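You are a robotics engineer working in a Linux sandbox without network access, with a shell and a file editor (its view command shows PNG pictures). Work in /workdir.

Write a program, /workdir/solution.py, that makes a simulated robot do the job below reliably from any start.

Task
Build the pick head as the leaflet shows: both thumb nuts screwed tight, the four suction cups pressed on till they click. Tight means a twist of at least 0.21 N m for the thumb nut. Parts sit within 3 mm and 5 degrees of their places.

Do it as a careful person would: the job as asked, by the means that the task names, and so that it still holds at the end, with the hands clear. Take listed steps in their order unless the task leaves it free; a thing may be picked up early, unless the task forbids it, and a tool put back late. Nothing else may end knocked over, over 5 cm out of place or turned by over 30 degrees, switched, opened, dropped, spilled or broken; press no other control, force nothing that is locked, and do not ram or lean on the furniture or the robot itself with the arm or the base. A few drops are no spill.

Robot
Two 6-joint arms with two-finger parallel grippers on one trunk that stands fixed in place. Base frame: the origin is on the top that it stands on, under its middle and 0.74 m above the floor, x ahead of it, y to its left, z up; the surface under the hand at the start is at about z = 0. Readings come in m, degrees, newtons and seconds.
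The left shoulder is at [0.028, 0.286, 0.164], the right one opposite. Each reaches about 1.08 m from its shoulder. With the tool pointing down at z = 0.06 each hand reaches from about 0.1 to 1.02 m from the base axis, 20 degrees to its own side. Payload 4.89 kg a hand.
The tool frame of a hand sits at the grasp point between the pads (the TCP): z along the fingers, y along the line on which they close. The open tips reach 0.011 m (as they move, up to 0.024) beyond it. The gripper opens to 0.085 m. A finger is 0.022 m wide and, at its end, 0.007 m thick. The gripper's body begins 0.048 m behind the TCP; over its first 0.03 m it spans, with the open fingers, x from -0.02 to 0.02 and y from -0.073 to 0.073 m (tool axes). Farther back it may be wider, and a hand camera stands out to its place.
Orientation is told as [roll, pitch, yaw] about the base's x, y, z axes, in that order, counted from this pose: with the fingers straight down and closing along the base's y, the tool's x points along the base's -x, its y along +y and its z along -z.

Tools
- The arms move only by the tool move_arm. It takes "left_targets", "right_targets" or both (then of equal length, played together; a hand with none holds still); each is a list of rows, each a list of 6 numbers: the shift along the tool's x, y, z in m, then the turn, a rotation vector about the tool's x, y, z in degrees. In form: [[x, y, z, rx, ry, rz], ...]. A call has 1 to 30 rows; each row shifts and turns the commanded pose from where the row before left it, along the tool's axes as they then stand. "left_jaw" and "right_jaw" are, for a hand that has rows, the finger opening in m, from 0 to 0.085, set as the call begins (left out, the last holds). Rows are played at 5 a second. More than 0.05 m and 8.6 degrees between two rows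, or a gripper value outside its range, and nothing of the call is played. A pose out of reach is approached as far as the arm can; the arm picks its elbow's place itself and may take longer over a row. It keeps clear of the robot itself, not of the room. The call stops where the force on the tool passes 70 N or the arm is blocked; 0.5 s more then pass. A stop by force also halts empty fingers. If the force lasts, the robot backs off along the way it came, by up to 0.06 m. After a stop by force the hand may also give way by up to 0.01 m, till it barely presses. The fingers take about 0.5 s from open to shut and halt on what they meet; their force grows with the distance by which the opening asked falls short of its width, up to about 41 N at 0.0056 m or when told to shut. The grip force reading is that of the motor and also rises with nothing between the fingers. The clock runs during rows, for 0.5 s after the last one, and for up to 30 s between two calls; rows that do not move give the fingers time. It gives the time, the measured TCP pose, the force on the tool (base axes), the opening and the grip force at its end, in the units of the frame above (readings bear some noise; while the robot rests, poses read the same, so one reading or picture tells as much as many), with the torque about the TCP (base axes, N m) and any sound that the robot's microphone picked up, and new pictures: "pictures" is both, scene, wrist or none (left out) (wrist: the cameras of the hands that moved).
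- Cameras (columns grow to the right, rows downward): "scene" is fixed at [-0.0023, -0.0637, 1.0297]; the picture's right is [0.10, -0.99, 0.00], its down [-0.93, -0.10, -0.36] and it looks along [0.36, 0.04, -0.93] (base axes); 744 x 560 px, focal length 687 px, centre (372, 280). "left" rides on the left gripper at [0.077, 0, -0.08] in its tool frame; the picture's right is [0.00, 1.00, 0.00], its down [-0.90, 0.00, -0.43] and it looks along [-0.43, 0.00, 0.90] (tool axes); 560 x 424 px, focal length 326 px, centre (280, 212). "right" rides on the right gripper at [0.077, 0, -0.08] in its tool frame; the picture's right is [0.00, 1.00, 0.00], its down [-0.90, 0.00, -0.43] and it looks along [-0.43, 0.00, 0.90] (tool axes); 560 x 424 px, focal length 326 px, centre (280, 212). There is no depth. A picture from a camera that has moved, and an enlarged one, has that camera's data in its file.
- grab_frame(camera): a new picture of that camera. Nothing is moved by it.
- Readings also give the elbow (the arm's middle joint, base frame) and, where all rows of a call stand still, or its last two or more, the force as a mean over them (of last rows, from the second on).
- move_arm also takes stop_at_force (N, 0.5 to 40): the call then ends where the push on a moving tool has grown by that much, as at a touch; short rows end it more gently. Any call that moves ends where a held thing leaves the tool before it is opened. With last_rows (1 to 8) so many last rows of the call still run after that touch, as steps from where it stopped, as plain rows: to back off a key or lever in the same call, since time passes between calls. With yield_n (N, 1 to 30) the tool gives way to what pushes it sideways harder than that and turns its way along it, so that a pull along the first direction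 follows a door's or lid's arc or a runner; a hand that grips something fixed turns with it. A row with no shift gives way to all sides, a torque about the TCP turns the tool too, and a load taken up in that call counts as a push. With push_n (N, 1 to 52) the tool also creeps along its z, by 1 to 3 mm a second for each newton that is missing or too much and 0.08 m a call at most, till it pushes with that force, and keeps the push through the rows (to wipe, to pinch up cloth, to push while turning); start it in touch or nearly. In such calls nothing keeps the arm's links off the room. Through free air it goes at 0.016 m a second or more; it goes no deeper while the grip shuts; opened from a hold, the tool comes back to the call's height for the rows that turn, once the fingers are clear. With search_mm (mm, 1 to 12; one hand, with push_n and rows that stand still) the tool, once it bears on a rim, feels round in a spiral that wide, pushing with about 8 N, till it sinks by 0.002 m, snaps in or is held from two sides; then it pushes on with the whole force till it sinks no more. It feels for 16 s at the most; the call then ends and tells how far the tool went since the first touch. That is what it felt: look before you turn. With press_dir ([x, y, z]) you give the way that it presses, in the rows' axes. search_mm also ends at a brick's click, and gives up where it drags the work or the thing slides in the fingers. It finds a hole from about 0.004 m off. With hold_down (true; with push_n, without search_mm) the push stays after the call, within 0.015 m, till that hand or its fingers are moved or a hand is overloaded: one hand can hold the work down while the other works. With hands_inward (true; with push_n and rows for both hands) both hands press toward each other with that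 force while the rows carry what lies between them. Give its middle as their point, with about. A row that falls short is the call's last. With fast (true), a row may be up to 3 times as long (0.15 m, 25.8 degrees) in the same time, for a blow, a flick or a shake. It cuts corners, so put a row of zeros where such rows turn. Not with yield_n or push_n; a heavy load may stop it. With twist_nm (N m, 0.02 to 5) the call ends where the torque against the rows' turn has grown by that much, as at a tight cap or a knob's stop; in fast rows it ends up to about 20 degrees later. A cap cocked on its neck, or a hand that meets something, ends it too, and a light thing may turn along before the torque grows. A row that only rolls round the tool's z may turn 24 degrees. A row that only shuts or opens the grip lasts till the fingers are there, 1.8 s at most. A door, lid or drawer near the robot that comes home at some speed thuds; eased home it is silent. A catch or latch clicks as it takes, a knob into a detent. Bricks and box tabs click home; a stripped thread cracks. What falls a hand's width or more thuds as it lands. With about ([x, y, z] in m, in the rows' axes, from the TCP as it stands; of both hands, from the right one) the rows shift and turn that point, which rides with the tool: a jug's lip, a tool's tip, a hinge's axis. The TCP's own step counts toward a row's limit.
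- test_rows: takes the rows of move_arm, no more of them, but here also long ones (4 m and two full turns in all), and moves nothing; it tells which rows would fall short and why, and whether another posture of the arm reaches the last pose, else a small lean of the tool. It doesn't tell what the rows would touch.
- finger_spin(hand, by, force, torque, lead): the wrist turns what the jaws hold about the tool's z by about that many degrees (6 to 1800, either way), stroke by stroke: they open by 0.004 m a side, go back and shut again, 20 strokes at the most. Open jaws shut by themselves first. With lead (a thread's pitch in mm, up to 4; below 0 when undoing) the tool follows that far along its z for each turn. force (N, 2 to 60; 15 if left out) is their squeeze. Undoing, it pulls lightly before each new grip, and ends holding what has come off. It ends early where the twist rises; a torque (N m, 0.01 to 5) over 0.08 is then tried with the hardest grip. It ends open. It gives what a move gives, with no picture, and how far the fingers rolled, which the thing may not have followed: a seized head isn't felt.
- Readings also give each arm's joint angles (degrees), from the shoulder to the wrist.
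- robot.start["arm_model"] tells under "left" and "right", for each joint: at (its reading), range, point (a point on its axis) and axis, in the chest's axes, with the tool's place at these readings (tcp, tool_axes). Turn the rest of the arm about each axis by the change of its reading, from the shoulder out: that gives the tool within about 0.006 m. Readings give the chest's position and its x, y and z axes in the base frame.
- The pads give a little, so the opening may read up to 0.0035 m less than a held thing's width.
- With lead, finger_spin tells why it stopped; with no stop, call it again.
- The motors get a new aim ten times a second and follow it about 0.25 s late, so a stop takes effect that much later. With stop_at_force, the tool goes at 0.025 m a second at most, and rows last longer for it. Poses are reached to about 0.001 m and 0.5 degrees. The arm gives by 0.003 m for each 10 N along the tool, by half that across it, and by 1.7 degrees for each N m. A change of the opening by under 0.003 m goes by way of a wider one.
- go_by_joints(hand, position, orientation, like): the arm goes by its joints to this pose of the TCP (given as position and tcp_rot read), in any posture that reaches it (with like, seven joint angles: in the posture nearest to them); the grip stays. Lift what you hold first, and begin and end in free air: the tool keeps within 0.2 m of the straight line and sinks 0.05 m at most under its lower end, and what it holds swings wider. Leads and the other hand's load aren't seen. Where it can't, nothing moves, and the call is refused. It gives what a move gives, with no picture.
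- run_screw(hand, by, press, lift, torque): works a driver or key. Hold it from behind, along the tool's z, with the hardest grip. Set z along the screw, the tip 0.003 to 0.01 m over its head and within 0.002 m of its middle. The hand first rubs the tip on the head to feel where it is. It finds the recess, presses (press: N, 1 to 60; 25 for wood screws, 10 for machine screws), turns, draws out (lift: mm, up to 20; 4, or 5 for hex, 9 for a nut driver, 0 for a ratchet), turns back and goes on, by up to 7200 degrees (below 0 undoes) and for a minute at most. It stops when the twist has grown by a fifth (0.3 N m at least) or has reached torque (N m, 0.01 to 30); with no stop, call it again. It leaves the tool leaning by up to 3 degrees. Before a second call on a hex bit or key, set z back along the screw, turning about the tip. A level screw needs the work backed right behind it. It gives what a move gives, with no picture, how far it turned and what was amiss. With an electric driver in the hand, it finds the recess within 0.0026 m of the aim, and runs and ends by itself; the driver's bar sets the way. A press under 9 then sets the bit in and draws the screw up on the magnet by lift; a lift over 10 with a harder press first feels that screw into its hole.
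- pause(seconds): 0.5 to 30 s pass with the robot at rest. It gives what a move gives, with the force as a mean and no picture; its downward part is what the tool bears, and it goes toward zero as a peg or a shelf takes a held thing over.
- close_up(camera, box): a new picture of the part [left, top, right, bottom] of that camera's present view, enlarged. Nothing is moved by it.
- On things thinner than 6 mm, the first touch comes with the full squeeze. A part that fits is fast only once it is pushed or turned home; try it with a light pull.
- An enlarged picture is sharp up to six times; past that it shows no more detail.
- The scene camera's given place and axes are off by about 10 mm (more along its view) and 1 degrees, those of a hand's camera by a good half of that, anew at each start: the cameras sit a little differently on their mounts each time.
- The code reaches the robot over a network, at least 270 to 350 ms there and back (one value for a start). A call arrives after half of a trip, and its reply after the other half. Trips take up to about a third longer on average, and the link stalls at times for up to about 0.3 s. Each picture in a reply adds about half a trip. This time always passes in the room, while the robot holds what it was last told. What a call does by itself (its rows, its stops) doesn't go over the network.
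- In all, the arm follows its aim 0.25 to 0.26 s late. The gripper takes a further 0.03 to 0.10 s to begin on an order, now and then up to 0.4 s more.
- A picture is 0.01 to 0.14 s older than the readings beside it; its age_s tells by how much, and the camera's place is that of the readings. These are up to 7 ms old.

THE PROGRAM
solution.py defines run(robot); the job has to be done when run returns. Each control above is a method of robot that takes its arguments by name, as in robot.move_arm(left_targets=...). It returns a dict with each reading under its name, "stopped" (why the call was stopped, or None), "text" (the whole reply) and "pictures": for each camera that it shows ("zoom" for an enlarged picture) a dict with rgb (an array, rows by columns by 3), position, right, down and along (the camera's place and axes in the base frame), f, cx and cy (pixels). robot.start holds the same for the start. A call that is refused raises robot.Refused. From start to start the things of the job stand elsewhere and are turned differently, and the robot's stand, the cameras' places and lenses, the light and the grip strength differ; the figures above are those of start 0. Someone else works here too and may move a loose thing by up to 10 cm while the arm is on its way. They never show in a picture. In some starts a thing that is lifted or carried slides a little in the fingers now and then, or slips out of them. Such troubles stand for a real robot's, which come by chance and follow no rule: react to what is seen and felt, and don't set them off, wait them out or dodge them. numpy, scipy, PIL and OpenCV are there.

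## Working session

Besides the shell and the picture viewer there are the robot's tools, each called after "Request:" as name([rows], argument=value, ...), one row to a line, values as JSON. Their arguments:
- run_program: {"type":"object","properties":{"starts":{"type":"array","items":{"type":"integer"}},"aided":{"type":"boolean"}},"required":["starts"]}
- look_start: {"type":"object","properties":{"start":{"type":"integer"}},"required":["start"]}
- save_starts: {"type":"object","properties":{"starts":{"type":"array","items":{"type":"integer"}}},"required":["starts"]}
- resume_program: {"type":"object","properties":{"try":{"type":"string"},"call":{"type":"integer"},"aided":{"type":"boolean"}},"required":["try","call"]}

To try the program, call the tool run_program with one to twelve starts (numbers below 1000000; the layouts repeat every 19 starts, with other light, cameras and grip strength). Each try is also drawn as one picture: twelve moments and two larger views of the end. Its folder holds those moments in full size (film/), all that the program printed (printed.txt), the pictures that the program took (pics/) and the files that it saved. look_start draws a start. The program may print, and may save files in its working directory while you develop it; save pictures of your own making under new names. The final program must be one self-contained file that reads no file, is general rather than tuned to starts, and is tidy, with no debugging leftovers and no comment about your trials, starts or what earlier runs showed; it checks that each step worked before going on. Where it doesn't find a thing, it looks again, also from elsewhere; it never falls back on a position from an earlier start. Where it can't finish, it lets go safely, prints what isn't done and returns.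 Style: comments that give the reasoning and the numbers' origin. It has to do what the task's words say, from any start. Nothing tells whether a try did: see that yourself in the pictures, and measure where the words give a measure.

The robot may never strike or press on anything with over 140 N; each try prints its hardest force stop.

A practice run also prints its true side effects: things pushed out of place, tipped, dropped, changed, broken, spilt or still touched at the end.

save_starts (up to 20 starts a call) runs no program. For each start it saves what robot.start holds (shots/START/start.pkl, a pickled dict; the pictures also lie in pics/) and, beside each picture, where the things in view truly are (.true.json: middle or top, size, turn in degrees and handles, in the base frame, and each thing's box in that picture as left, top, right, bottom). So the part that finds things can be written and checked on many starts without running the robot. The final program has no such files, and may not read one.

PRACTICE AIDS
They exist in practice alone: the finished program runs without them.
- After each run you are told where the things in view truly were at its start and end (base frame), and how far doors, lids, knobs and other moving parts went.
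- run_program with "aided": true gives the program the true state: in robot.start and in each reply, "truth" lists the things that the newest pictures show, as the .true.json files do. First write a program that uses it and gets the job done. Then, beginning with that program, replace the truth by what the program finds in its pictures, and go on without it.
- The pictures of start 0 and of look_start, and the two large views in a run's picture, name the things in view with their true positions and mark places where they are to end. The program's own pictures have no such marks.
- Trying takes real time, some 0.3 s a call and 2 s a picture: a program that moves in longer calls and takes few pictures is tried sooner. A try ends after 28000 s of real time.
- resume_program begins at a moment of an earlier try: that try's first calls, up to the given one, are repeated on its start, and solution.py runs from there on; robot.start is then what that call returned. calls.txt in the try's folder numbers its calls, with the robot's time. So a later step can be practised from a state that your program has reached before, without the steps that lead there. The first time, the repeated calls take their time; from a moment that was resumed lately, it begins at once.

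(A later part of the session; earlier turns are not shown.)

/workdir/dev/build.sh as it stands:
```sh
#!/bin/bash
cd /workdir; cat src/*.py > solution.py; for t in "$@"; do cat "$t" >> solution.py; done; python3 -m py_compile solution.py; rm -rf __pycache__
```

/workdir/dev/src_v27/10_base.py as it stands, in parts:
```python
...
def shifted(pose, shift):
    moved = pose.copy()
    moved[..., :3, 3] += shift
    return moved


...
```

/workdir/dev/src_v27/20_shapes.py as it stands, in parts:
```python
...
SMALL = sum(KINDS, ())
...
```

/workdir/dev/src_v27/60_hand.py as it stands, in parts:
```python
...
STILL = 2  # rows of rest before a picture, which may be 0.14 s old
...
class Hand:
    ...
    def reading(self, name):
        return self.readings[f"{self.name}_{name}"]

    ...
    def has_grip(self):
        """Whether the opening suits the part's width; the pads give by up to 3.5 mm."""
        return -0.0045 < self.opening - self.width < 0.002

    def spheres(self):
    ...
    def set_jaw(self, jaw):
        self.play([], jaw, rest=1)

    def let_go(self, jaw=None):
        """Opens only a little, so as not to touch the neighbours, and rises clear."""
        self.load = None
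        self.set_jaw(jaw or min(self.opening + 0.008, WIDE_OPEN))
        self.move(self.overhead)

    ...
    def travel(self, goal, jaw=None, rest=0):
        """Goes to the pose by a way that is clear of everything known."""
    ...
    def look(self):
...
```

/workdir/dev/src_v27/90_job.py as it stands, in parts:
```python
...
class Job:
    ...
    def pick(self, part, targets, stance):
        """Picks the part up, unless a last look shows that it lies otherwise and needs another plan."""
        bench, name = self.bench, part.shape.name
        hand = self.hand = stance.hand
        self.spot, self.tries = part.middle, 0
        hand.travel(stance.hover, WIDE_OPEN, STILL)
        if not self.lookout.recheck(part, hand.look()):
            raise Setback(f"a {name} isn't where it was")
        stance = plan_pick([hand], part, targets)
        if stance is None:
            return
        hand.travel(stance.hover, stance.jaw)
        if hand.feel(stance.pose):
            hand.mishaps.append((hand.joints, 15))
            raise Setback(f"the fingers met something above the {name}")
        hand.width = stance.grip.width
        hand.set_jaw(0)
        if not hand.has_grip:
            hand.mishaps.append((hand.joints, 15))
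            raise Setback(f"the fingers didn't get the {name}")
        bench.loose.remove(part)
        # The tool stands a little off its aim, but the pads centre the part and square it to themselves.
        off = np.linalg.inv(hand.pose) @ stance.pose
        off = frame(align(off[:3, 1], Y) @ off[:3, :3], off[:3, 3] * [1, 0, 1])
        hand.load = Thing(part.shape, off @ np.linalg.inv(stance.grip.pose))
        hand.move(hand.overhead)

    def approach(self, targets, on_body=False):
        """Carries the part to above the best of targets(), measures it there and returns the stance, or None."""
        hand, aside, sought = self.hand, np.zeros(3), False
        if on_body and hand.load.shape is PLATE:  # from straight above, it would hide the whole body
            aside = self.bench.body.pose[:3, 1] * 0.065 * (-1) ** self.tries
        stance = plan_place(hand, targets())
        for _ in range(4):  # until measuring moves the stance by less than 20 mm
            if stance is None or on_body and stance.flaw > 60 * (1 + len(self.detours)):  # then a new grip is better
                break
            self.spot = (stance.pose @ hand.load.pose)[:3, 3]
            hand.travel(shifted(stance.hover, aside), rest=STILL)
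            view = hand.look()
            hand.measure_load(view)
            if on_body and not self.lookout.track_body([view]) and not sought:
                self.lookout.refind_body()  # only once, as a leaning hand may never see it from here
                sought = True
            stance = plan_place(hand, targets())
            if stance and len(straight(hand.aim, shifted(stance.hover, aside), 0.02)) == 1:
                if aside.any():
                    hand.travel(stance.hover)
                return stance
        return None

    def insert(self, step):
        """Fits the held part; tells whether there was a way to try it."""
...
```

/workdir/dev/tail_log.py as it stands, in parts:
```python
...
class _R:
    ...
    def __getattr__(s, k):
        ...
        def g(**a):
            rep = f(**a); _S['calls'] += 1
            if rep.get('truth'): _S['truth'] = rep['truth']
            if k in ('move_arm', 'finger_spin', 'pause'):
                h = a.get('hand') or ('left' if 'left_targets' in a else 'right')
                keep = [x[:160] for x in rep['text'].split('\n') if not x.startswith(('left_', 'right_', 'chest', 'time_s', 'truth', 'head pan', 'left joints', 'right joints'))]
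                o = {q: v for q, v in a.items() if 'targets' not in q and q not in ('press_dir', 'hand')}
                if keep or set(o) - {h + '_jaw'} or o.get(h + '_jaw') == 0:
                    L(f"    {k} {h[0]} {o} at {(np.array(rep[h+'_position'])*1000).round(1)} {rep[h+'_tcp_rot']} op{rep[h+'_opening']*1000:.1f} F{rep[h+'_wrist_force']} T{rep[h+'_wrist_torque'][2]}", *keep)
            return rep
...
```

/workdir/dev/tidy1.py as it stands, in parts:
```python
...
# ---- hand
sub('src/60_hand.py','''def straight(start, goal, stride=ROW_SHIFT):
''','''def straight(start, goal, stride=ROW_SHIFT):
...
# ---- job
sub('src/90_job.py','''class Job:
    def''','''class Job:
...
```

```bash
cd /workdir && for r in 026_start49 026_start83 027_start56 029_start415 029_start486 029_start699 031_start1607 031_start1708 032_start2091 032_start2497; do echo "== $r"; grep -B7 "has left the fingers" runs/$r/log.txt | grep -E "pick |move_arm|left the" | cut -c1-260; done
```

```text
== 026_start49
[ 216.5 c88]     move_arm r {'stop_at_force': 6} at [279.3 -12.5  65. ] [0.3, 0.1, -29.7] op21.4 F[-0.5, -0.8, -0.5] T0.02
[ 222.3 c93] pick bush [198.1 293.4  13.5] t0.0 right [195. 290.  39.] lean15 jaw34 f6 w22 gf2
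[ 231.5 c98]     move_arm r {'stop_at_force': 6} at [195.4 290.7  38.8] [0.1, -14.9, 49.5] op34.3 F[0.0, -0.5, 0.3] T0.01
[ 235.7 c99]     move_arm r {'right_jaw': 0.0} at [195.4 290.7  39.1] [0.1, -15.0, 49.5] op22.0 F[-0.2, -0.6, 0.7] T0.03
[ 238.2 c100] setback: the guide bush has left the fingers
== 026_start83
[ 283.8 c112]     move_arm r {'stop_at_force': 12} at [280.1 -26.6  65.3] [0.0, -0.5, -75.6] op21.4 F[1.4, 0.1, -0.1] T0.0
[ 289.3 c117] pick bush [336.  301.9  13.4] t0.0 right [336. 302.  37.] lean0 jaw29 f4 w22 gf0
[ 299.6 c122]     move_arm r {'stop_at_force': 6} at [335.  301.2  37.5] [0.0, -0.1, 82.1] op29.4 F[0.3, 0.2, 0.5] T-0.04
[ 303.9 c123]     move_arm r {'right_jaw': 0.0} at [335.  301.2  37.7] [0.0, -0.1, 82.1] op21.8 F[-0.2, -0.9, 0.3] T0.02
[ 306.3 c124] setback: the guide bush has left the fingers
== 027_start56
[ 637.0 c282] pick nut [ 370.6 -245.7    7. ] t0.0 right [ 371. -246.   26.] lean0 jaw40 f2 w28 gf2
[ 645.0 c287]     move_arm r {'stop_at_force': 6} at [ 370.5 -245.5   28. ] [-0.2, 0.3, 14.2] op40.0 F[0.6, 0.1, 1.2] T-0.01
[ 649.2 c288]     move_arm r {'right_jaw': 0.0} at [ 370.5 -245.4   28.1] [-0.2, 0.2, 14.2] op28.2 F[-0.4, -0.1, 1.1] T0.04
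[ 651.7 c289] setback: the thumb nut has left the fingers
[ 845.8 c392] pick cup [ 434.  -555.3    8.9] t0.0 right [ 434. -542.   31.] lean30 jaw25 f28 w18 gf15
[ 876.1 c397]     move_arm r {'stop_at_force': 6} at [ 436.1 -543.    30.8] [0.0, -29.8, -91.6] op24.2 F[0.0, 0.2, 0.9] T0.0
[ 880.4 c398]     move_arm r {'right_jaw': 0.0} at [ 436.1 -543.    30.8] [0.0, -29.8, -91.6] op16.9 F[1.0, -0.8, 0.1] T0.0
[ 882.9 c400]     move_arm r {} at [273.  -72.7 165.4] [-0.4, -29.7, 59.2] op0.0 F[-0.3, 0.2, -0.2] T-0.02 stopped in row 23 (right hand): the held thing left the tool; the commanded pose is now the measured one
[ 888.5 c400] setback: the suction cup has left the fingers
== 029_start415
[ 263.2 c94]     move_arm r {'stop_at_force': 6} at [229.8  23.   63.5] [0.1, 0.0, 119.9] op21.6 F[0.0, 1.4, -1.3] T-0.01
[ 268.8 c99] pick bush [327.2 229.8  13.4] t0.0 right [327. 230.  37.] lean0 jaw34 f0 w22 gf0
[ 276.2 c104]     move_arm r {'stop_at_force': 6} at [327.6 229.9  38. ] [0.0, 0.1, 141.6] op33.8 F[-0.3, -1.2, 0.4] T0.04
[ 280.4 c105]     move_arm r {'right_jaw': 0.0} at [327.7 230.   38.1] [0.0, 0.1, 141.6] op21.5 F[0.1, -0.4, 0.4] T0.02
[ 282.8 c106] setback: the guide bush has left the fingers
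== 029_start486
[ 455.9 c223] pick nut [153.3  51.5   7. ] t0.0 right [153.  52.  26.] lean0 jaw40 f2 w28 gf2
[ 463.3 c228]     move_arm r {'stop_at_force': 6} at [153.9  49.8  27.1] [-0.1, -0.2, -109.6] op39.8 F[-0.4, 0.3, 0.1] T-0.01
[ 467.6 c229]     move_arm r {'right_jaw': 0.0} at [154.   49.8  27.3] [-0.1, -0.2, -109.6] op27.2 F[0.0, 0.5, -0.8] T0.0
[ 472.2 c231] setback: the thumb nut has left the fingers
== 029_start699
[ 245.7 c86] pick bush [149.3 282.9  13.5] t0.0 right [149. 283.  37.] lean0 jaw34 f8 w22 gf0
[ 256.4 c91]     move_arm r {'stop_at_force': 6} at [148.7 283.2  36.7] [0.0, 0.1, 107.4] op33.5 F[0.4, 0.1, -0.5] T0.01
[ 260.6 c92]     move_arm r {'right_jaw': 0.0} at [148.7 283.1  36.9] [0.0, 0.1, 107.4] op20.5 F[-0.7, 0.6, 0.1] T0.03
[ 263.0 c93] setback: the guide bush has left the fingers
== 031_start1607
[ 215.5 c97] pick bush [235.7 394.8  13.5] t0.0 left [239. 392.  39.] lean15 jaw34 f9 w22 gf2
[ 224.6 c102]     move_arm l {'stop_at_force': 6} at [239.7 392.3  40.3] [-0.2, -15.1, 139.2] op34.3 F[0.1, 1.0, 0.9] T0.0
[ 228.8 c103]     move_arm l {'left_jaw': 0.0} at [239.6 392.3  40.3] [-0.2, -15.1, 139.2] op21.8 F[0.7, 0.4, -0.3] T0.01
[ 231.3 c105]     move_arm l {} at [322.3 291.  130.9] [1.8, -7.3, 70.6] op0.0 F[-0.2, 0.6, 0.3] T-0.01 stopped in row 11 (left hand): the held thing left the tool; the commanded pose is now the measured one
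[ 234.3 c105] setback: the guide bush has left the fingers
[ 449.8 c231]     move_arm r {'stop_at_force': 6} at [279.2 104.5  91.1] [0.3, 0.0, -104.8] op27.5 F[1.0, -0.6, 0.4] T0.0 stopped in row 3 (right hand): the force on the tool changed by as much as was asked; the commanded pose now lies on the row's line, as fa
[ 455.6 c236] pick nut [135.1 -84.1   7. ] t0.0 right [140. -83.  28.] lean15 jaw40 f9 w28 gf4
[ 471.3 c242]     move_arm r {'stop_at_force': 6} at [138.3 -82.6  26.3] [0.1, -14.9, -166.9] op39.2 F[0.3, 0.5, -0.3] T0.02
[ 475.5 c243]     move_arm r {'right_jaw': 0.0} at [138.3 -82.5  26.3] [0.1, -14.9, -166.9] op27.9 F[0.1, 0.7, -0.4] T0.01
[ 478.0 c244] setback: the thumb nut has left the fingers
== 031_start1708
[ 221.3 c101]     move_arm r {'stop_at_force': 6} at [279.9 -13.   60.8] [0.1, -0.2, -60.1] op21.0 F[-0.7, -0.5, -0.1] T0.0
[ 227.2 c106] pick bush [329.6 400.8  13.4] t0.0 right [331. 397.  39.] lean15 jaw34 f7 w22 gf2
[ 238.1 c111]     move_arm r {'stop_at_force': 6} at [331.8 395.3  39.4] [0.0, -15.0, 114.0] op33.6 F[0.5, 0.5, -0.1] T-0.03
[ 242.3 c112]     move_arm r {'right_jaw': 0.0} at [332.1 395.2  39.2] [0.0, -15.1, 114.0] op21.6 F[0.1, -0.9, 0.9] T0.0
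[ 245.1 c113] setback: the guide bush has left the fingers
== 032_start2091
[ 189.6 c87]     move_arm l {'stop_at_force': 6} at [280.   58.3  62. ] [0.0, 0.0, 60.0] op21.3 F[0.9, -0.2, -1.1] T0.01
[ 195.9 c92] pick bush [431.9 246.9  13.5] t0.0 right [432. 247.  37.] lean0 jaw34 f0 w22 gf0
[ 210.6 c98]     move_arm r {'stop_at_force': 6} at [430.8 248.3  37.9] [0.1, 0.2, -10.9] op34.6 F[-0.8, -0.5, -0.1] T-0.02
[ 214.9 c99]     move_arm r {'right_jaw': 0.0} at [430.8 248.2  38.1] [0.1, 0.2, -10.9] op21.9 F[-0.4, -0.2, 0.7] T-0.02
[ 217.3 c100] setback: the guide bush has left the fingers
[ 253.2 c122]     move_arm r {'push_n': 12, 'search_mm': 3} at [279.7 -12.5  60.3] [0.0, -0.4, 120.2] op21.6 F[-0.5, -0.6, 0.4] T0.0 the right tool went since the first touch: [-0.0015, 0.0003, -0.012] stopped in row 3 (right hand): it sank and bears again, or
[ 262.0 c127] pick bush [415.  343.9  13.5] t0.0 right [415. 344.  37.] lean0 jaw34 f0 w22 gf0
[ 269.0 c132]     move_arm r {'stop_at_force': 6} at [414.1 344.2  36.3] [-0.1, 0.0, 36.4] op34.1 F[-0.2, 0.2, -0.3] T-0.01
[ 273.2 c133]     move_arm r {'right_jaw': 0.0} at [413.8 344.2  36.7] [-0.2, 0.0, 36.4] op20.9 F[0.6, -0.6, 1.3] T-0.02
[ 275.7 c134] setback: the guide bush has left the fingers
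== 032_start2497
[ 200.9 c95]     move_arm r {'push_n': 12, 'search_mm': 3} at [279.5  24.3  60.2] [0.0, 0.0, -60.0] op20.9 F[-0.1, -0.2, 0.5] T0.0 the right tool went since the first touch: [-0.0005, -0.0007, -0.0118] stopped in row 3 (right hand): it sank and bears again, or
[ 208.6 c100] pick bush [250.7 395.6  13.4] t0.0 left [253. 392.  39.] lean15 jaw34 f7 w22 gf2
[ 223.3 c106]     move_arm l {'stop_at_force': 6} at [253.7 390.6  36.9] [0.0, -14.8, 127.3] op33.8 F[1.2, -0.9, 0.5] T-0.02
[ 227.6 c107]     move_arm l {'left_jaw': 0.0} at [253.6 390.6  37. ] [0.0, -14.8, 127.3] op21.3 F[-0.6, 0.6, -0.2] T0.0
[ 230.1 c108] setback: the guide bush has left the fingers
[ 264.0 c123] pick bush [213.3 364.5  13.4] t180.0 left [210. 346.  36.] lean45 jaw26 f43 w14 gf27
[ 272.6 c128]     move_arm l {'stop_at_force': 6} at [213.5 346.4  35.8] [0.2, -44.9, 91.8] op26.2 F[-0.8, -0.7, -0.8] T-0.01
[ 276.9 c129]     move_arm l {'left_jaw': 0.0} at [213.5 346.4  35.8] [0.2, -44.9, 91.8] op13.9 F[-0.1, 0.1, -0.1] T-0.01
[ 279.5 c130] setback: the guide bush has left the fingers
```

```bash
cd /workdir && cat src/20_shapes.py src/80_plan.py
```

```text
# -------------------------------------------------------------------- shapes
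# Sizes were measured in enlarged pictures. A shape's origin is under its middle.
# An edge is a row of marks: each a point and a second one a little way along the edge.

def ring(radius, z, x=0.0, spacing=1.5):
    count = max(4, round(2 * math.pi * radius / spacing))
    at = np.linspace(0, 2 * math.pi, count, endpoint=False)[:, None] + [0, 0.02]
    return np.stack([x + radius * np.cos(at), radius * np.sin(at), z + 0 * at], -1) * MM


def line(a, b, spacing=1.5):
    count = max(1, round(math.dist(a, b) / spacing))
    share = ((np.arange(count)[:, None] + [0.45, 0.55]) / count)[..., None]
    return (np.multiply(a, 1 - share) + np.multiply(b, share)) * MM


def rectangle(length, width, z):
    corners = [(x * length / 2, y * width / 2, z) for x, y in ((1, 1), (-1, 1), (-1, -1), (1, -1))]
    return np.vstack([line(corners[i - 1], corners[i], 5) for i in range(4)])


# A solid is a rounded prism: (x, y, half length, half width, corner radius, bottom, top).

def box(length, width, bottom, top, x=0):
    return x, 0, length / 2, width / 2, 0, bottom, top


def cylinder(radius, bottom, top, x=0, y=0):
    return x, y, 0, 0, radius, bottom, top


class Shape:
    """A union of boxes and cylinders, with the edges that show from above."""

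    def __init__(self, name, solids, edges=()):
        self.name, self.solids, self.marks = name, np.array(solids) * MM, np.vstack(edges) if edges else None
        x, y, half_length, half_width, radius, _, top = self.solids.T
        self.height, self.deck = top.max(), top[0]  # other things may stand on the first solid
        self.girth = (np.hypot(abs(x) + half_length, abs(y) + half_width) + radius).max()
        self.radius = math.hypot(self.girth, self.height / 2)
        # Coarse spheres round the shape, for when it is carried.
        breadth = (half_width + radius).max()
        end = np.array([half_length.max(), 0, max(self.height / 2 - breadth / 2, 0)])
        self.spheres = chain(UP * self.height / 2 - end, UP * self.height / 2 + end, 1.15 * breadth, 11)

    def edges(self, _eye):
        return self.marks

    def distance(self, points):
        """From each point to the surface; negative inside."""
        x, y, half_length, half_width, radius, bottom, top = self.solids.T[..., None].astype(np.float32)
        px, py, pz = points.reshape(-1, 3).T.astype(np.float32, order="C")

        def outside(a, b):
            return np.sqrt(np.maximum(a, 0) ** 2 + np.maximum(b, 0) ** 2) + np.minimum(np.maximum(a, b), 0)

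        sideways = outside(abs(px - x) - half_length, abs(py - y) - half_width) - radius
        return outside(sideways, np.maximum(bottom - pz, pz - top)).min(0).reshape(points.shape[:-1])

    def corners(self, margin=0.0):
        """For each solid, points that span it."""
        at = np.radians(np.arange(15, 360, 30))
        x, y, half_length, half_width, radius, bottom, top = self.solids.T[..., None]
        px = x + np.sign(np.cos(at)) * half_length + (radius + margin) * np.cos(at)
        py = y + np.sign(np.sin(at)) * half_width + (radius + margin) * np.sin(at)
        return np.concatenate([np.stack([px, py, z + 0 * px], -1) for z in (bottom, top)], 1)


class Turned(Shape):
    """A part made by turning a profile (z, radius) about z; rings are further circular edges."""

    def __init__(self, name, profile, rings):
        steps = [(z0, z1, max(r0, r1)) for (z0, r0), (z1, r1) in itertools.pairwise(profile) if z1 > z0]
        super().__init__(name, [cylinder(r, z0, z1) for z0, z1, r in steps])
        self.profile = np.array(profile, float)
        self.shoulder = self.profile[self.profile[:, 1].argmax(), 0] * MM  # where it hangs when sunk in a hole
        self.rings = np.vstack([ring(r, z) for z, r in [*profile, *rings]])

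    def edges(self, eye):
        """The edges hardly change with the eye's place, so they are kept per 3 degrees and 25 % of range."""
        toward = eye - UP * self.height / 2
        seen = self._edges_from(round(angle(toward, UP) / 3) * 3, round(math.log(np.linalg.norm(toward), 1.25)))
        return seen @ turn(UP, math.degrees(math.atan2(eye[1], eye[0]))).T

    @functools.cache
    def _edges_from(self, zenith, log_range):
        eye = (turn(Y, zenith) @ UP * 1.25 ** log_range + UP * self.height / 2) / MM
        marks = [self.rings]
        for (z0, r0), (z1, r1) in itertools.pairwise(self.profile):
            # Each conical stretch has two outlines, where the sight lines graze it.
            cos = (r0 + (r1 - r0) * (eye[2] - z0) / (z1 - z0)) / max(eye[0], 1e-6) if z1 > z0 else 2
            if abs(cos) < 1:
                for sin in (math.sqrt(1 - cos ** 2), -math.sqrt(1 - cos ** 2)):
                    marks.append(line((r0 * cos, r0 * sin, z0), (r1 * cos, r1 * sin, z1)))
        # A mark is hidden if its sight line passes through the part.
        marks = np.vstack(marks)
        start = marks[:, :1] / MM
        rays = start + unit(eye - start) * np.geomspace(0.5, 60, 40)[:, None]
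        inside = np.hypot(rays[..., 0], rays[..., 1]) + 0.1 < np.interp(rays[..., 2], *self.profile.T, 0, 0)
        return marks[~inside.any(1)].astype(np.float32)


BORES, STUDS = (-54, -18, 18, 54), (-100, 100)  # along the body
BODY = Shape("body",
             [box(230, 50, 0, 36), box(230, 78, 0, 6), box(120, 78, 0, 26),  # block, foot, air fittings
              *(cylinder(r, 36, top, x) for x in STUDS for r, top in ((9, 49), (4, 71)))],
             [rectangle(230, 50, 36), *(ring(7, 36, x, 3) for x in BORES), *(ring(9, 49, x, 3) for x in STUDS),
              *(line((-115, y, 6), (115, y, 6), 6) for y in (-39, 39))])
RACK = Shape("nozzle rack", [box(172, 96, 0, 32)], [rectangle(172, 96, 32)])
BOARD = Shape("peg board",  # its pegs may be along either side
              [box(172, 96, 0, 10), *(cylinder(2, 10, 16, x, y) for x in (-63, -21, 21, 63) for y in (-26, 26))],
              [rectangle(172, 96, 10)])
REST = Shape("plate rest", [box(164, 12, 0, 14), box(12, 50, 0, 14, -76), box(12, 50, 0, 14, 76)])
PLATE = Shape("keeper plate", [box(230, 30, 0, 8)],
              [rectangle(230, 30, 8), *(ring(6.5, 8, x, 3) for x in BORES), *(ring(4.5, 8, x, 3) for x in STUDS)])
BUSH = Turned("guide bush", [(0, 5.75), (1.5, 6.95), (18, 6.95), (18, 10.95), (26.9, 10.8)],
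              [(27, 5.25), (26, 4.2), (0, 4.2)])
STEM = Turned("nozzle stem", [(0, 2.9), (1.3, 3.95), (25, 3.95), (25, 8.95), (28, 8.95), (28, 5.95), (51.6, 5.75),
                              (51.6, 2.35), (57.2, 2.35), (58.5, 1.6)], [(58.5, 0.8)])
NUT = Turned("thumb nut", [(0, 8.5), (4, 8.5), (4, 13.8), (14, 13.8)], [(14, 4.4), (0, 4.4)])
CUP = Turned("suction cup", [(0, 7.7), (8.6, 7.9), (10.3, 6.5), (12, 8.4), (14, 6.5), (17.8, 9.1)],
             [(14.6, 1), (0, 2.7)])
KINDS = ((BUSH, NUT), (CUP,), (STEM,))  # the small parts by colour: brass, blue, steel
SMALL = sum(KINDS, ())
TRAYS = (RACK, BOARD, BODY)  # parts may lie on these


@dataclass(eq=False)
class Thing:
    """A shape at a pose."""
    shape: Shape
    pose: np.ndarray

    @property
    def middle(self):
        return self.pose[:3, 3] + self.axis * (self.shape.height / 2)

    @property
    def axis(self):
        return self.pose[:3, 2]

    def local(self, points):
        return (points - self.pose[:3, 3]) @ self.pose[:3, :3]

    def distance(self, points):
        return self.shape.distance(self.local(points))

    def corners(self, margin=0.0):
        return carry(self.pose, self.shape.corners(margin))


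@dataclass(frozen=True)
class Step:
    """One picture of the leaflet. Its heights are those of the part's bottom above the bench."""
    shape: Shape
    places: tuple  # along the body, in mm
    entry: float  # where the part first meets what it goes into or onto
    home: float  # where it comes to rest
    short: float  # let go this much higher it spares the fingertips and slides the rest; a cup is pushed past
    bands: tuple  # where it can be gripped, as (from, to, width) in mm; the first band serves to fit it
    lies: tuple = (90,)  # its tilts when it lies on its side, by its profile; the first is the one it prefers


# The heights follow from the shapes. A bush hangs by its flange on the body's top (36 mm), a stem by its
# collar on the bush (45). The plate passes the stems' tips (78.5) and lies on the studs' shoulders (49).
# A nut drops over a stud's tip (71) until the thread starts (64), and a cup covers a stem's 7 mm nipple.
STEPS = (Step(BUSH, BORES, entry=0.036, home=0.018, short=0.008, bands=((18, 27, 22), (2, 18, 14)), lies=(78,)),
         Step(STEM, BORES, entry=0.045, home=0.020, short=0.004, bands=((28, 52, 12), (2, 25, 8)), lies=(98, 78)),
         Step(PLATE, (0,), entry=0.0785, home=0.049, short=0.0, bands=((0, 8, 30),)),
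         Step(NUT, STUDS, entry=0.071, home=0.064, short=0.0, bands=((4, 14, 27.6),)),
         Step(CUP, BORES, entry=0.0785, home=0.072, short=-0.002, bands=((0, 18, 18),), lies=(86,)))
STEP_OF = {step.shape: step for step in STEPS}


# ------------------------------------------------------------- choosing grips
# Flaws and efforts are weighed against each other as seconds of detour that it is worth to avoid them.

HOVER = 0.065  # the hand looks and travels this far above a grip: clear of a standing stem
MOST_LEAN, LEAN_FLAW = 62, 0.15  # degrees from the vertical, and the flaw for each
CLEAR = 0.0012  # the least gap at the fingers: the errors of seeing and of moving together
MARGINS = ((0.0, 12), (0.0015, 4), (0.004, 0))  # room to spare round the fingers, and its flaw


@dataclass
class Grip:
    """A way to hold a part between the pads."""
    pose: np.ndarray  # the tool's, in the part's frame
    width: float
    flaw: float


@dataclass
class Stance:
    """A tool pose that a hand can come down to from above."""
    hand: Hand
    pose: np.ndarray
    jaw: float
    flaw: float
    cost: float  # the flaw and the effort
    grip: Grip = None

    @property
    def hover(self):
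        return shifted(self.pose, HOVER * UP)


def grips_round(point, width, turns):
    """Tool poses round a point of a part, and their flaws: the tips reach past it, and the pads may be aside."""
    depth, aside = grid((10, 7, 5, 3, 2, 1, 0, -1, -2), (0, -2, 2, -4, 4, -6.5, 6.5, -9, 9)).T
    offsets = np.c_[aside * MM, 0 * aside, tip_reach(width) - depth * MM]
    poses = [frame(axes, point - axes @ offset) for axes in np.array(turns) @ FINGERS_DOWN for offset in offsets]
    return np.array(poses), np.tile(abs(aside) + (10 - depth) / 2, len(turns))


def on_pads(poses, width, points, margin):
    """For each tool pose, which of the points lie between the pads, these being larger by the margin."""
    x, _, z = np.moveaxis(carry(np.linalg.inv(poses), points), -1, 0)
    return (abs(x) < PAD_HALF_WIDTH + margin) & (z < tip_reach(width) + margin)


@functools.cache
def grips(shape):
    """All ways to hold the part: across one of its bands, with at least 3 mm of it on the pads, or by its ends."""
    found = []
    for rank, (bottom, top, width) in enumerate(np.array(STEP_OF[shape].bands) * MM):
        band = np.linspace(bottom, top, 25)[:, None] * UP
        poses, flaws = grips_round(band.mean(0), width, [turn(Y, tilt) for tilt in range(-165, 181, 15)])
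        share = on_pads(poses, width, band, -MM).mean(1)
        # Where the part is wider than the band, as at the stem's collar, the pads must keep off it.
        wider = [(x * math.sqrt(radius ** 2 - width ** 2 / 4), 0, z) for *_, radius, low, high in shape.solids
                 if radius > width / 2 + MM for z in (low, high) for x in span(1, 0.25)]
        good = (share * (top - bottom) > 0.003) & ~on_pads(poses, width, np.reshape(wider, (-1, 3)), 0.0015).any(1)
        found += [Grip(poses[i], width, flaws[i] + 15 * (1 - share[i]) + 10 * rank) for i in np.flatnonzero(good)]
    if shape is PLATE:  # if its middle is hemmed in, it is light enough to be held farther along
        found += [Grip(shifted(grip.pose, along * MM * X), grip.width, grip.flaw + 15 + abs(along) / 2)
                  for grip in found for along in (-45, -22, 22, 45)]
    else:  # what has rolled against something can still be taken by its ends, if a little askew
        turns = [turn(X, side + nod) @ turn(UP, yaw) for side, nod, yaw in grid((-90, 90), span(10, 10), span(10, 10))]
        poses, flaws = grips_round(shape.height / 2 * UP, shape.height, turns)
        flaws += 10 + 20 * np.hypot(*poses[:, :2, 1].T)
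        good = on_pads(poses, shape.height, [0 * UP, shape.height * UP], -0.5 * MM).all(1)
        found += [Grip(poses[i], shape.height, flaws[i]) for i in np.flatnonzero(good)]
    return found


def spun(shape, poses):
    """All poses in which the part looks as it does in these. For a lying one, some have a level y axis."""
    spins = np.array([frame(turn(UP, yaw)) for yaw in range(0, 360, 180 if shape is PLATE else 15)])
    level = []
    for pose in poses:
        x, y, _ = axis = pose[:3, 2]
        if shape is not PLATE and angle(axis, UP) > 3:
            pose = frame(turn(UP, math.degrees(math.atan2(y, x))) @ turn(Y, angle(axis, UP)), pose[:3, 3])
        level.append(pose @ spins)
    return np.vstack(level)


def lean_flaw(heights, width):
    """From the third rows of tool poses; infinite if the tool leans too far or digs a fingertip into the bench."""
    x, y, z, tcp = np.moveaxis(heights, -1, 0)
    lean = np.degrees(np.arccos(np.clip(-z, -1, 1)))
    corner = tcp + tip_reach(width) * z - PAD_HALF_WIDTH * abs(x) - (jaw_for(width, 0) / 2 + TIP_THICKNESS) * abs(y)
    return np.where((lean < MOST_LEAN) & (corner > CLEAR), LEAN_FLAW * lean, np.inf)


def rate_fingers(bench, poses, width, but):
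    """For each tool pose: its flaw (infinite if the gripper has no room there) and the opening to come with."""
    lean = lean_flaw(poses[:, 2], width)
    flaw, jaw = np.full((2, len(poses)), np.inf)
    todo = np.flatnonzero(np.isfinite(lean))
    for margin, margin_flaw in MARGINS:
        # The margin widens each sphere but not downward. The second height is for what overhangs the tips.
        for height in (0, 0.015):
            if len(todo):
                spheres = carry_spheres(poses[todo], grip_spheres(width, jaw_for(width, margin)))
                todo = todo[bench.gap(spheres + [0, 0, height + margin, margin], but) > CLEAR]
        flaw[todo], jaw[todo] = margin_flaw, jaw_for(width, margin)
    return flaw + lean, jaw


def rate_arm(hand, poses, width, flaw):
    """Adds the arm's flaws in coming down to these tool poses; also returns its postures above them."""
    q, able = hand.linkage.inverse(np.array([poses, shifted(poses, HOVER * UP)]))
    flaw = np.where(able.all(0), flaw + hand.wariness(q[0]), np.inf)
    todo = np.flatnonzero(np.isfinite(flaw))
    if len(todo):
        own_gap, hover_gap = hand.gaps(q[1, todo], WIDE_OPEN)
        low_gap, arm_gap = hand.gaps(q[0, todo], jaw_for(width, 0.004), gripper=False)
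        own_gap = np.minimum(own_gap, low_gap)
        flaw[todo] += np.where((own_gap > 0.005) & (hover_gap > 0) & (arm_gap > 0.008), crowding(own_gap), np.inf)
    return flaw, q[1]


def pick_stances(hands, part, targets):
    """Yields stances for picking the part up with a grip that also serves to put it at one of the targets.

    The most promising grips come first, and it ends when the rest can't be much better.
    """
    bench, options = hands[0].bench, grips(part.shape)
    sources, goals = spun(part.shape, [part.pose]), spun(part.shape, targets)
    poses, widths = np.array([grip.pose for grip in options]), np.array([[grip.width] for grip in options])
    bounds = [grip.flaw for grip in options] + sum(
        lean_flaw(np.unique(ends[:, 2].round(4), axis=0) @ poses, widths).min(1) for ends in (sources, goals))
    least, alike = np.inf, 0.0
    barred = np.zeros((len(options), len(sources)), bool)  # the sides from which no arm can come with a grip
    while bounds.min() + 3 < least:
        grip, sides = options[bounds.argmin()], barred[bounds.argmin()]
        # Grips of the same tilt are much alike: for the arm within 10 mm, and for the fingers
        # within 2.4 mm. Only the best dozen are worth telling apart more finely.
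        apart, alike = abs(poses - grip.pose).max((1, 2)), min(alike + 0.0002, 0.0024)
        bounds[apart < alike] = np.inf
        at_source, jaw = rate_fingers(bench, sources @ grip.pose, grip.width, part)
        at_source[sides] = np.inf
        if grip.flaw + at_source.min() >= least:
            continue
        picks = [(hand, *rate_arm(hand, sources @ grip.pose, grip.width, at_source)) for hand in hands]
        barred[apart < 0.01] |= np.isfinite(at_source) & np.isinf([flaw for _, flaw, _ in picks]).all(0)
        picks = [pick for pick in picks if np.isfinite(pick[1].min())]
        if not picks:
            continue
        at_goal, _ = rate_fingers(bench, goals @ grip.pose, grip.width, part)
        for hand, pick_flaw, pick_q in picks:
            place_flaw, place_q = rate_arm(hand, goals @ grip.pose, grip.width, at_goal)
            flaw = grip.flaw + pick_flaw[:, None] + place_flaw
            cost = flaw + hand.effort(pick_q)[:, None] + travel_time(pick_q[:, None], place_q)
            i, j = np.unravel_index(cost.argmin(), cost.shape)
            if np.isfinite(cost[i, j]):
                least = min(least, flaw[i, j])
                yield Stance(hand, sources[i] @ grip.pose, jaw[i], flaw[i, j], cost[i, j], grip)


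def plan_pick(hands, part, targets):
    """The best stance for picking the part up and taking it to one of the targets; or None."""
    return min(itertools.islice(pick_stances(hands, part, targets), 99), key=lambda stance: stance.cost, default=None)


def plan_place(hand, targets):
    """The best stance for putting the held part at one of the targets; or None."""
    poses = spun(hand.load.shape, targets) @ np.linalg.inv(hand.load.pose)
    # The grip may have come out 2 mm deeper than planned; that is harmless, as the hand stops at a touch.
    flaw, jaw = rate_fingers(hand.bench, shifted(poses, 0.002 * UP), hand.width, None)
    flaw, q = rate_arm(hand, poses, hand.width, flaw)
    cost = flaw + hand.effort(q)
    i = cost.argmin()
    return Stance(hand, poses[i], jaw[i], flaw[i], cost[i]) if np.isfinite(cost[i]) else None


def resting_places(hands, shape, near, used):
    """Yields sets of poses in which to set a part down in the open for a better grip, off the spots already used.

    Each comes with the flaws to be expected on the way on from there, in rising order.
    """
    bench, lie = hands[0].bench, STEP_OF[shape].lies[0]
    if shape is PLATE:
        yield from ((15, [shifted(rest.pose, REST.height * UP)]) for rest in bench.fixtures if rest.shape is REST)
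        return
    # A leaning hand needs a wide berth, also from the robot's own mast and shoulders.
    spots = grid(np.arange(0.2, 0.52, 0.02), span(0.4, 0.02), [0.0])
    room = bench.room(spots) - shape.radius
    cost = np.linalg.norm(spots - near, axis=1) + abs(spots[:, 1]) - 10 * np.minimum(room, 0.05)
    chosen = []
    for i in np.argsort(cost):
        if room[i] > 0.015 and len(chosen) < 9 and all(math.dist(spots[i], other) > 0.07 for other in chosen + used):
            chosen.append(spots[i])
    if not chosen:
        return
    if shape is not STEM:  # its foot is too small to stand it on
        yield 15, [frame(place=spot) for spot in chosen]
    # Let go 2 mm early, a lying part leaves more room for the pads' corners. To stand it up,
    # a hand will have to come from its top end at about 45 degrees, with the camera above or below.
    lying = np.array([resting(shape, spot + 0.002 * UP, yaw, lie).pose for spot in chosen for yaw in range(0, 360, 30)])
    leaning = frame(turn(Y, 45 - lie) @ FINGERS_DOWN, shape.height / 2 * UP)
    tools = np.vstack([lying @ leaning @ frame(turn(UP, roll), -0.03 * UP) for roll in (0, 180)])
    flaw, _ = rate_fingers(bench, tools, 2 * shape.girth, None)
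    flaw = np.reshape([rate_arm(hand, tools, 2 * shape.girth, flaw)[0] for hand in hands], (-1, len(lying))).min(0)
    for onward, handy in ((50, flaw < 12), (70, flaw < 30), (120, flaw >= 30)):
        if handy.any():
            yield onward, list(lying[handy])
    if shape is not STEM:  # on its head, it will need a further detour
        yield 170, [resting(shape, spot, 0, 180).pose for spot in chosen]
```

```bash
cd /workdir && cat dev/ed.py && python3 - <<'E'
import sys; sys.path.insert(0,'dev')
import re
def sub(f,a,b):
    s=open(f).read(); assert s.count(a)==1,(f,a,s.count(a)); open(f,'w').write(s.replace(a,b))
sub('src/60_hand.py','''        """Whether the opening suits the part's width; the pads give by up to 3.5 mm."""
        return -0.0045 < self.opening - self.width < 0.002
''','''        """Whether the fingers press on something of the part's width; the pads give by up to 3.5 mm."""
        return -0.0045 < self.opening - self.width < 0.002 and self.reading("finger_force") > 2
''')
sub('src/60_hand.py','''    def let_go(self, jaw=None):
''','''    def soften_grip(self):
        """Eases off to about a third of the full squeeze, which comes at 5.6 mm short of the width."""
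        self.set_jaw(min(self.width, self.opening + 0.001) - 0.002)
        if self.reading("finger_force") < 5:
            self.set_jaw(0)

    def let_go(self, jaw=None):
''')
sub('src/90_job.py','''        bench.loose.remove(part)
        # The tool stands''','''        if part.shape in SMALL:  # should it slip out on the way, a hard grip would fling it like a pip
            hand.soften_grip()
        bench.loose.remove(part)
        # The tool stands''')
sub('src/90_job.py','''            hand.travel(shifted(stance.hover, aside), rest=STILL)
            view = hand.look()
''','''            hand.travel(shifted(stance.hover, aside))
            hand.set_jaw(0)
            view = hand.look()
''')
sub('dev/tail_log.py',"or o.get(h + '_jaw') == 0:","or o.get(h + '_jaw') == 0 or rep[h + '_finger_force'] > 1 and o or _S['job'].hand.load and rep[h + '_finger_force'] < 5:")
sub('dev/tail_log.py',"op{rep[h+'_opening']*1000:.1f} F","op{rep[h+'_opening']*1000:.1f} g{rep[h+'_finger_force']} F")
E
dev/build.sh dev/tail_log.py; grep -n "finger_force" -r runs/032_start2091/*.txt | head -3; df -h /workdir | tail -1; du -sh runs
```

```text
def sub(f,a,b,n=1):
    f='/workdir/'+f; s=open(f).read(); assert s.count(a)>=1,(f,a); open(f,'w').write(s.replace(a,b) if n==0 else s.replace(a,b,n))
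def between(f,a,b,new):
    f='/workdir/'+f; s=open(f).read(); i=s.index(a); j=s.index(b,i) if b else len(s); open(f,'w').write(s[:i]+new+s[j:])
/dev/vda        252G  4.2G   77G   6% /
2.7G	runs
```

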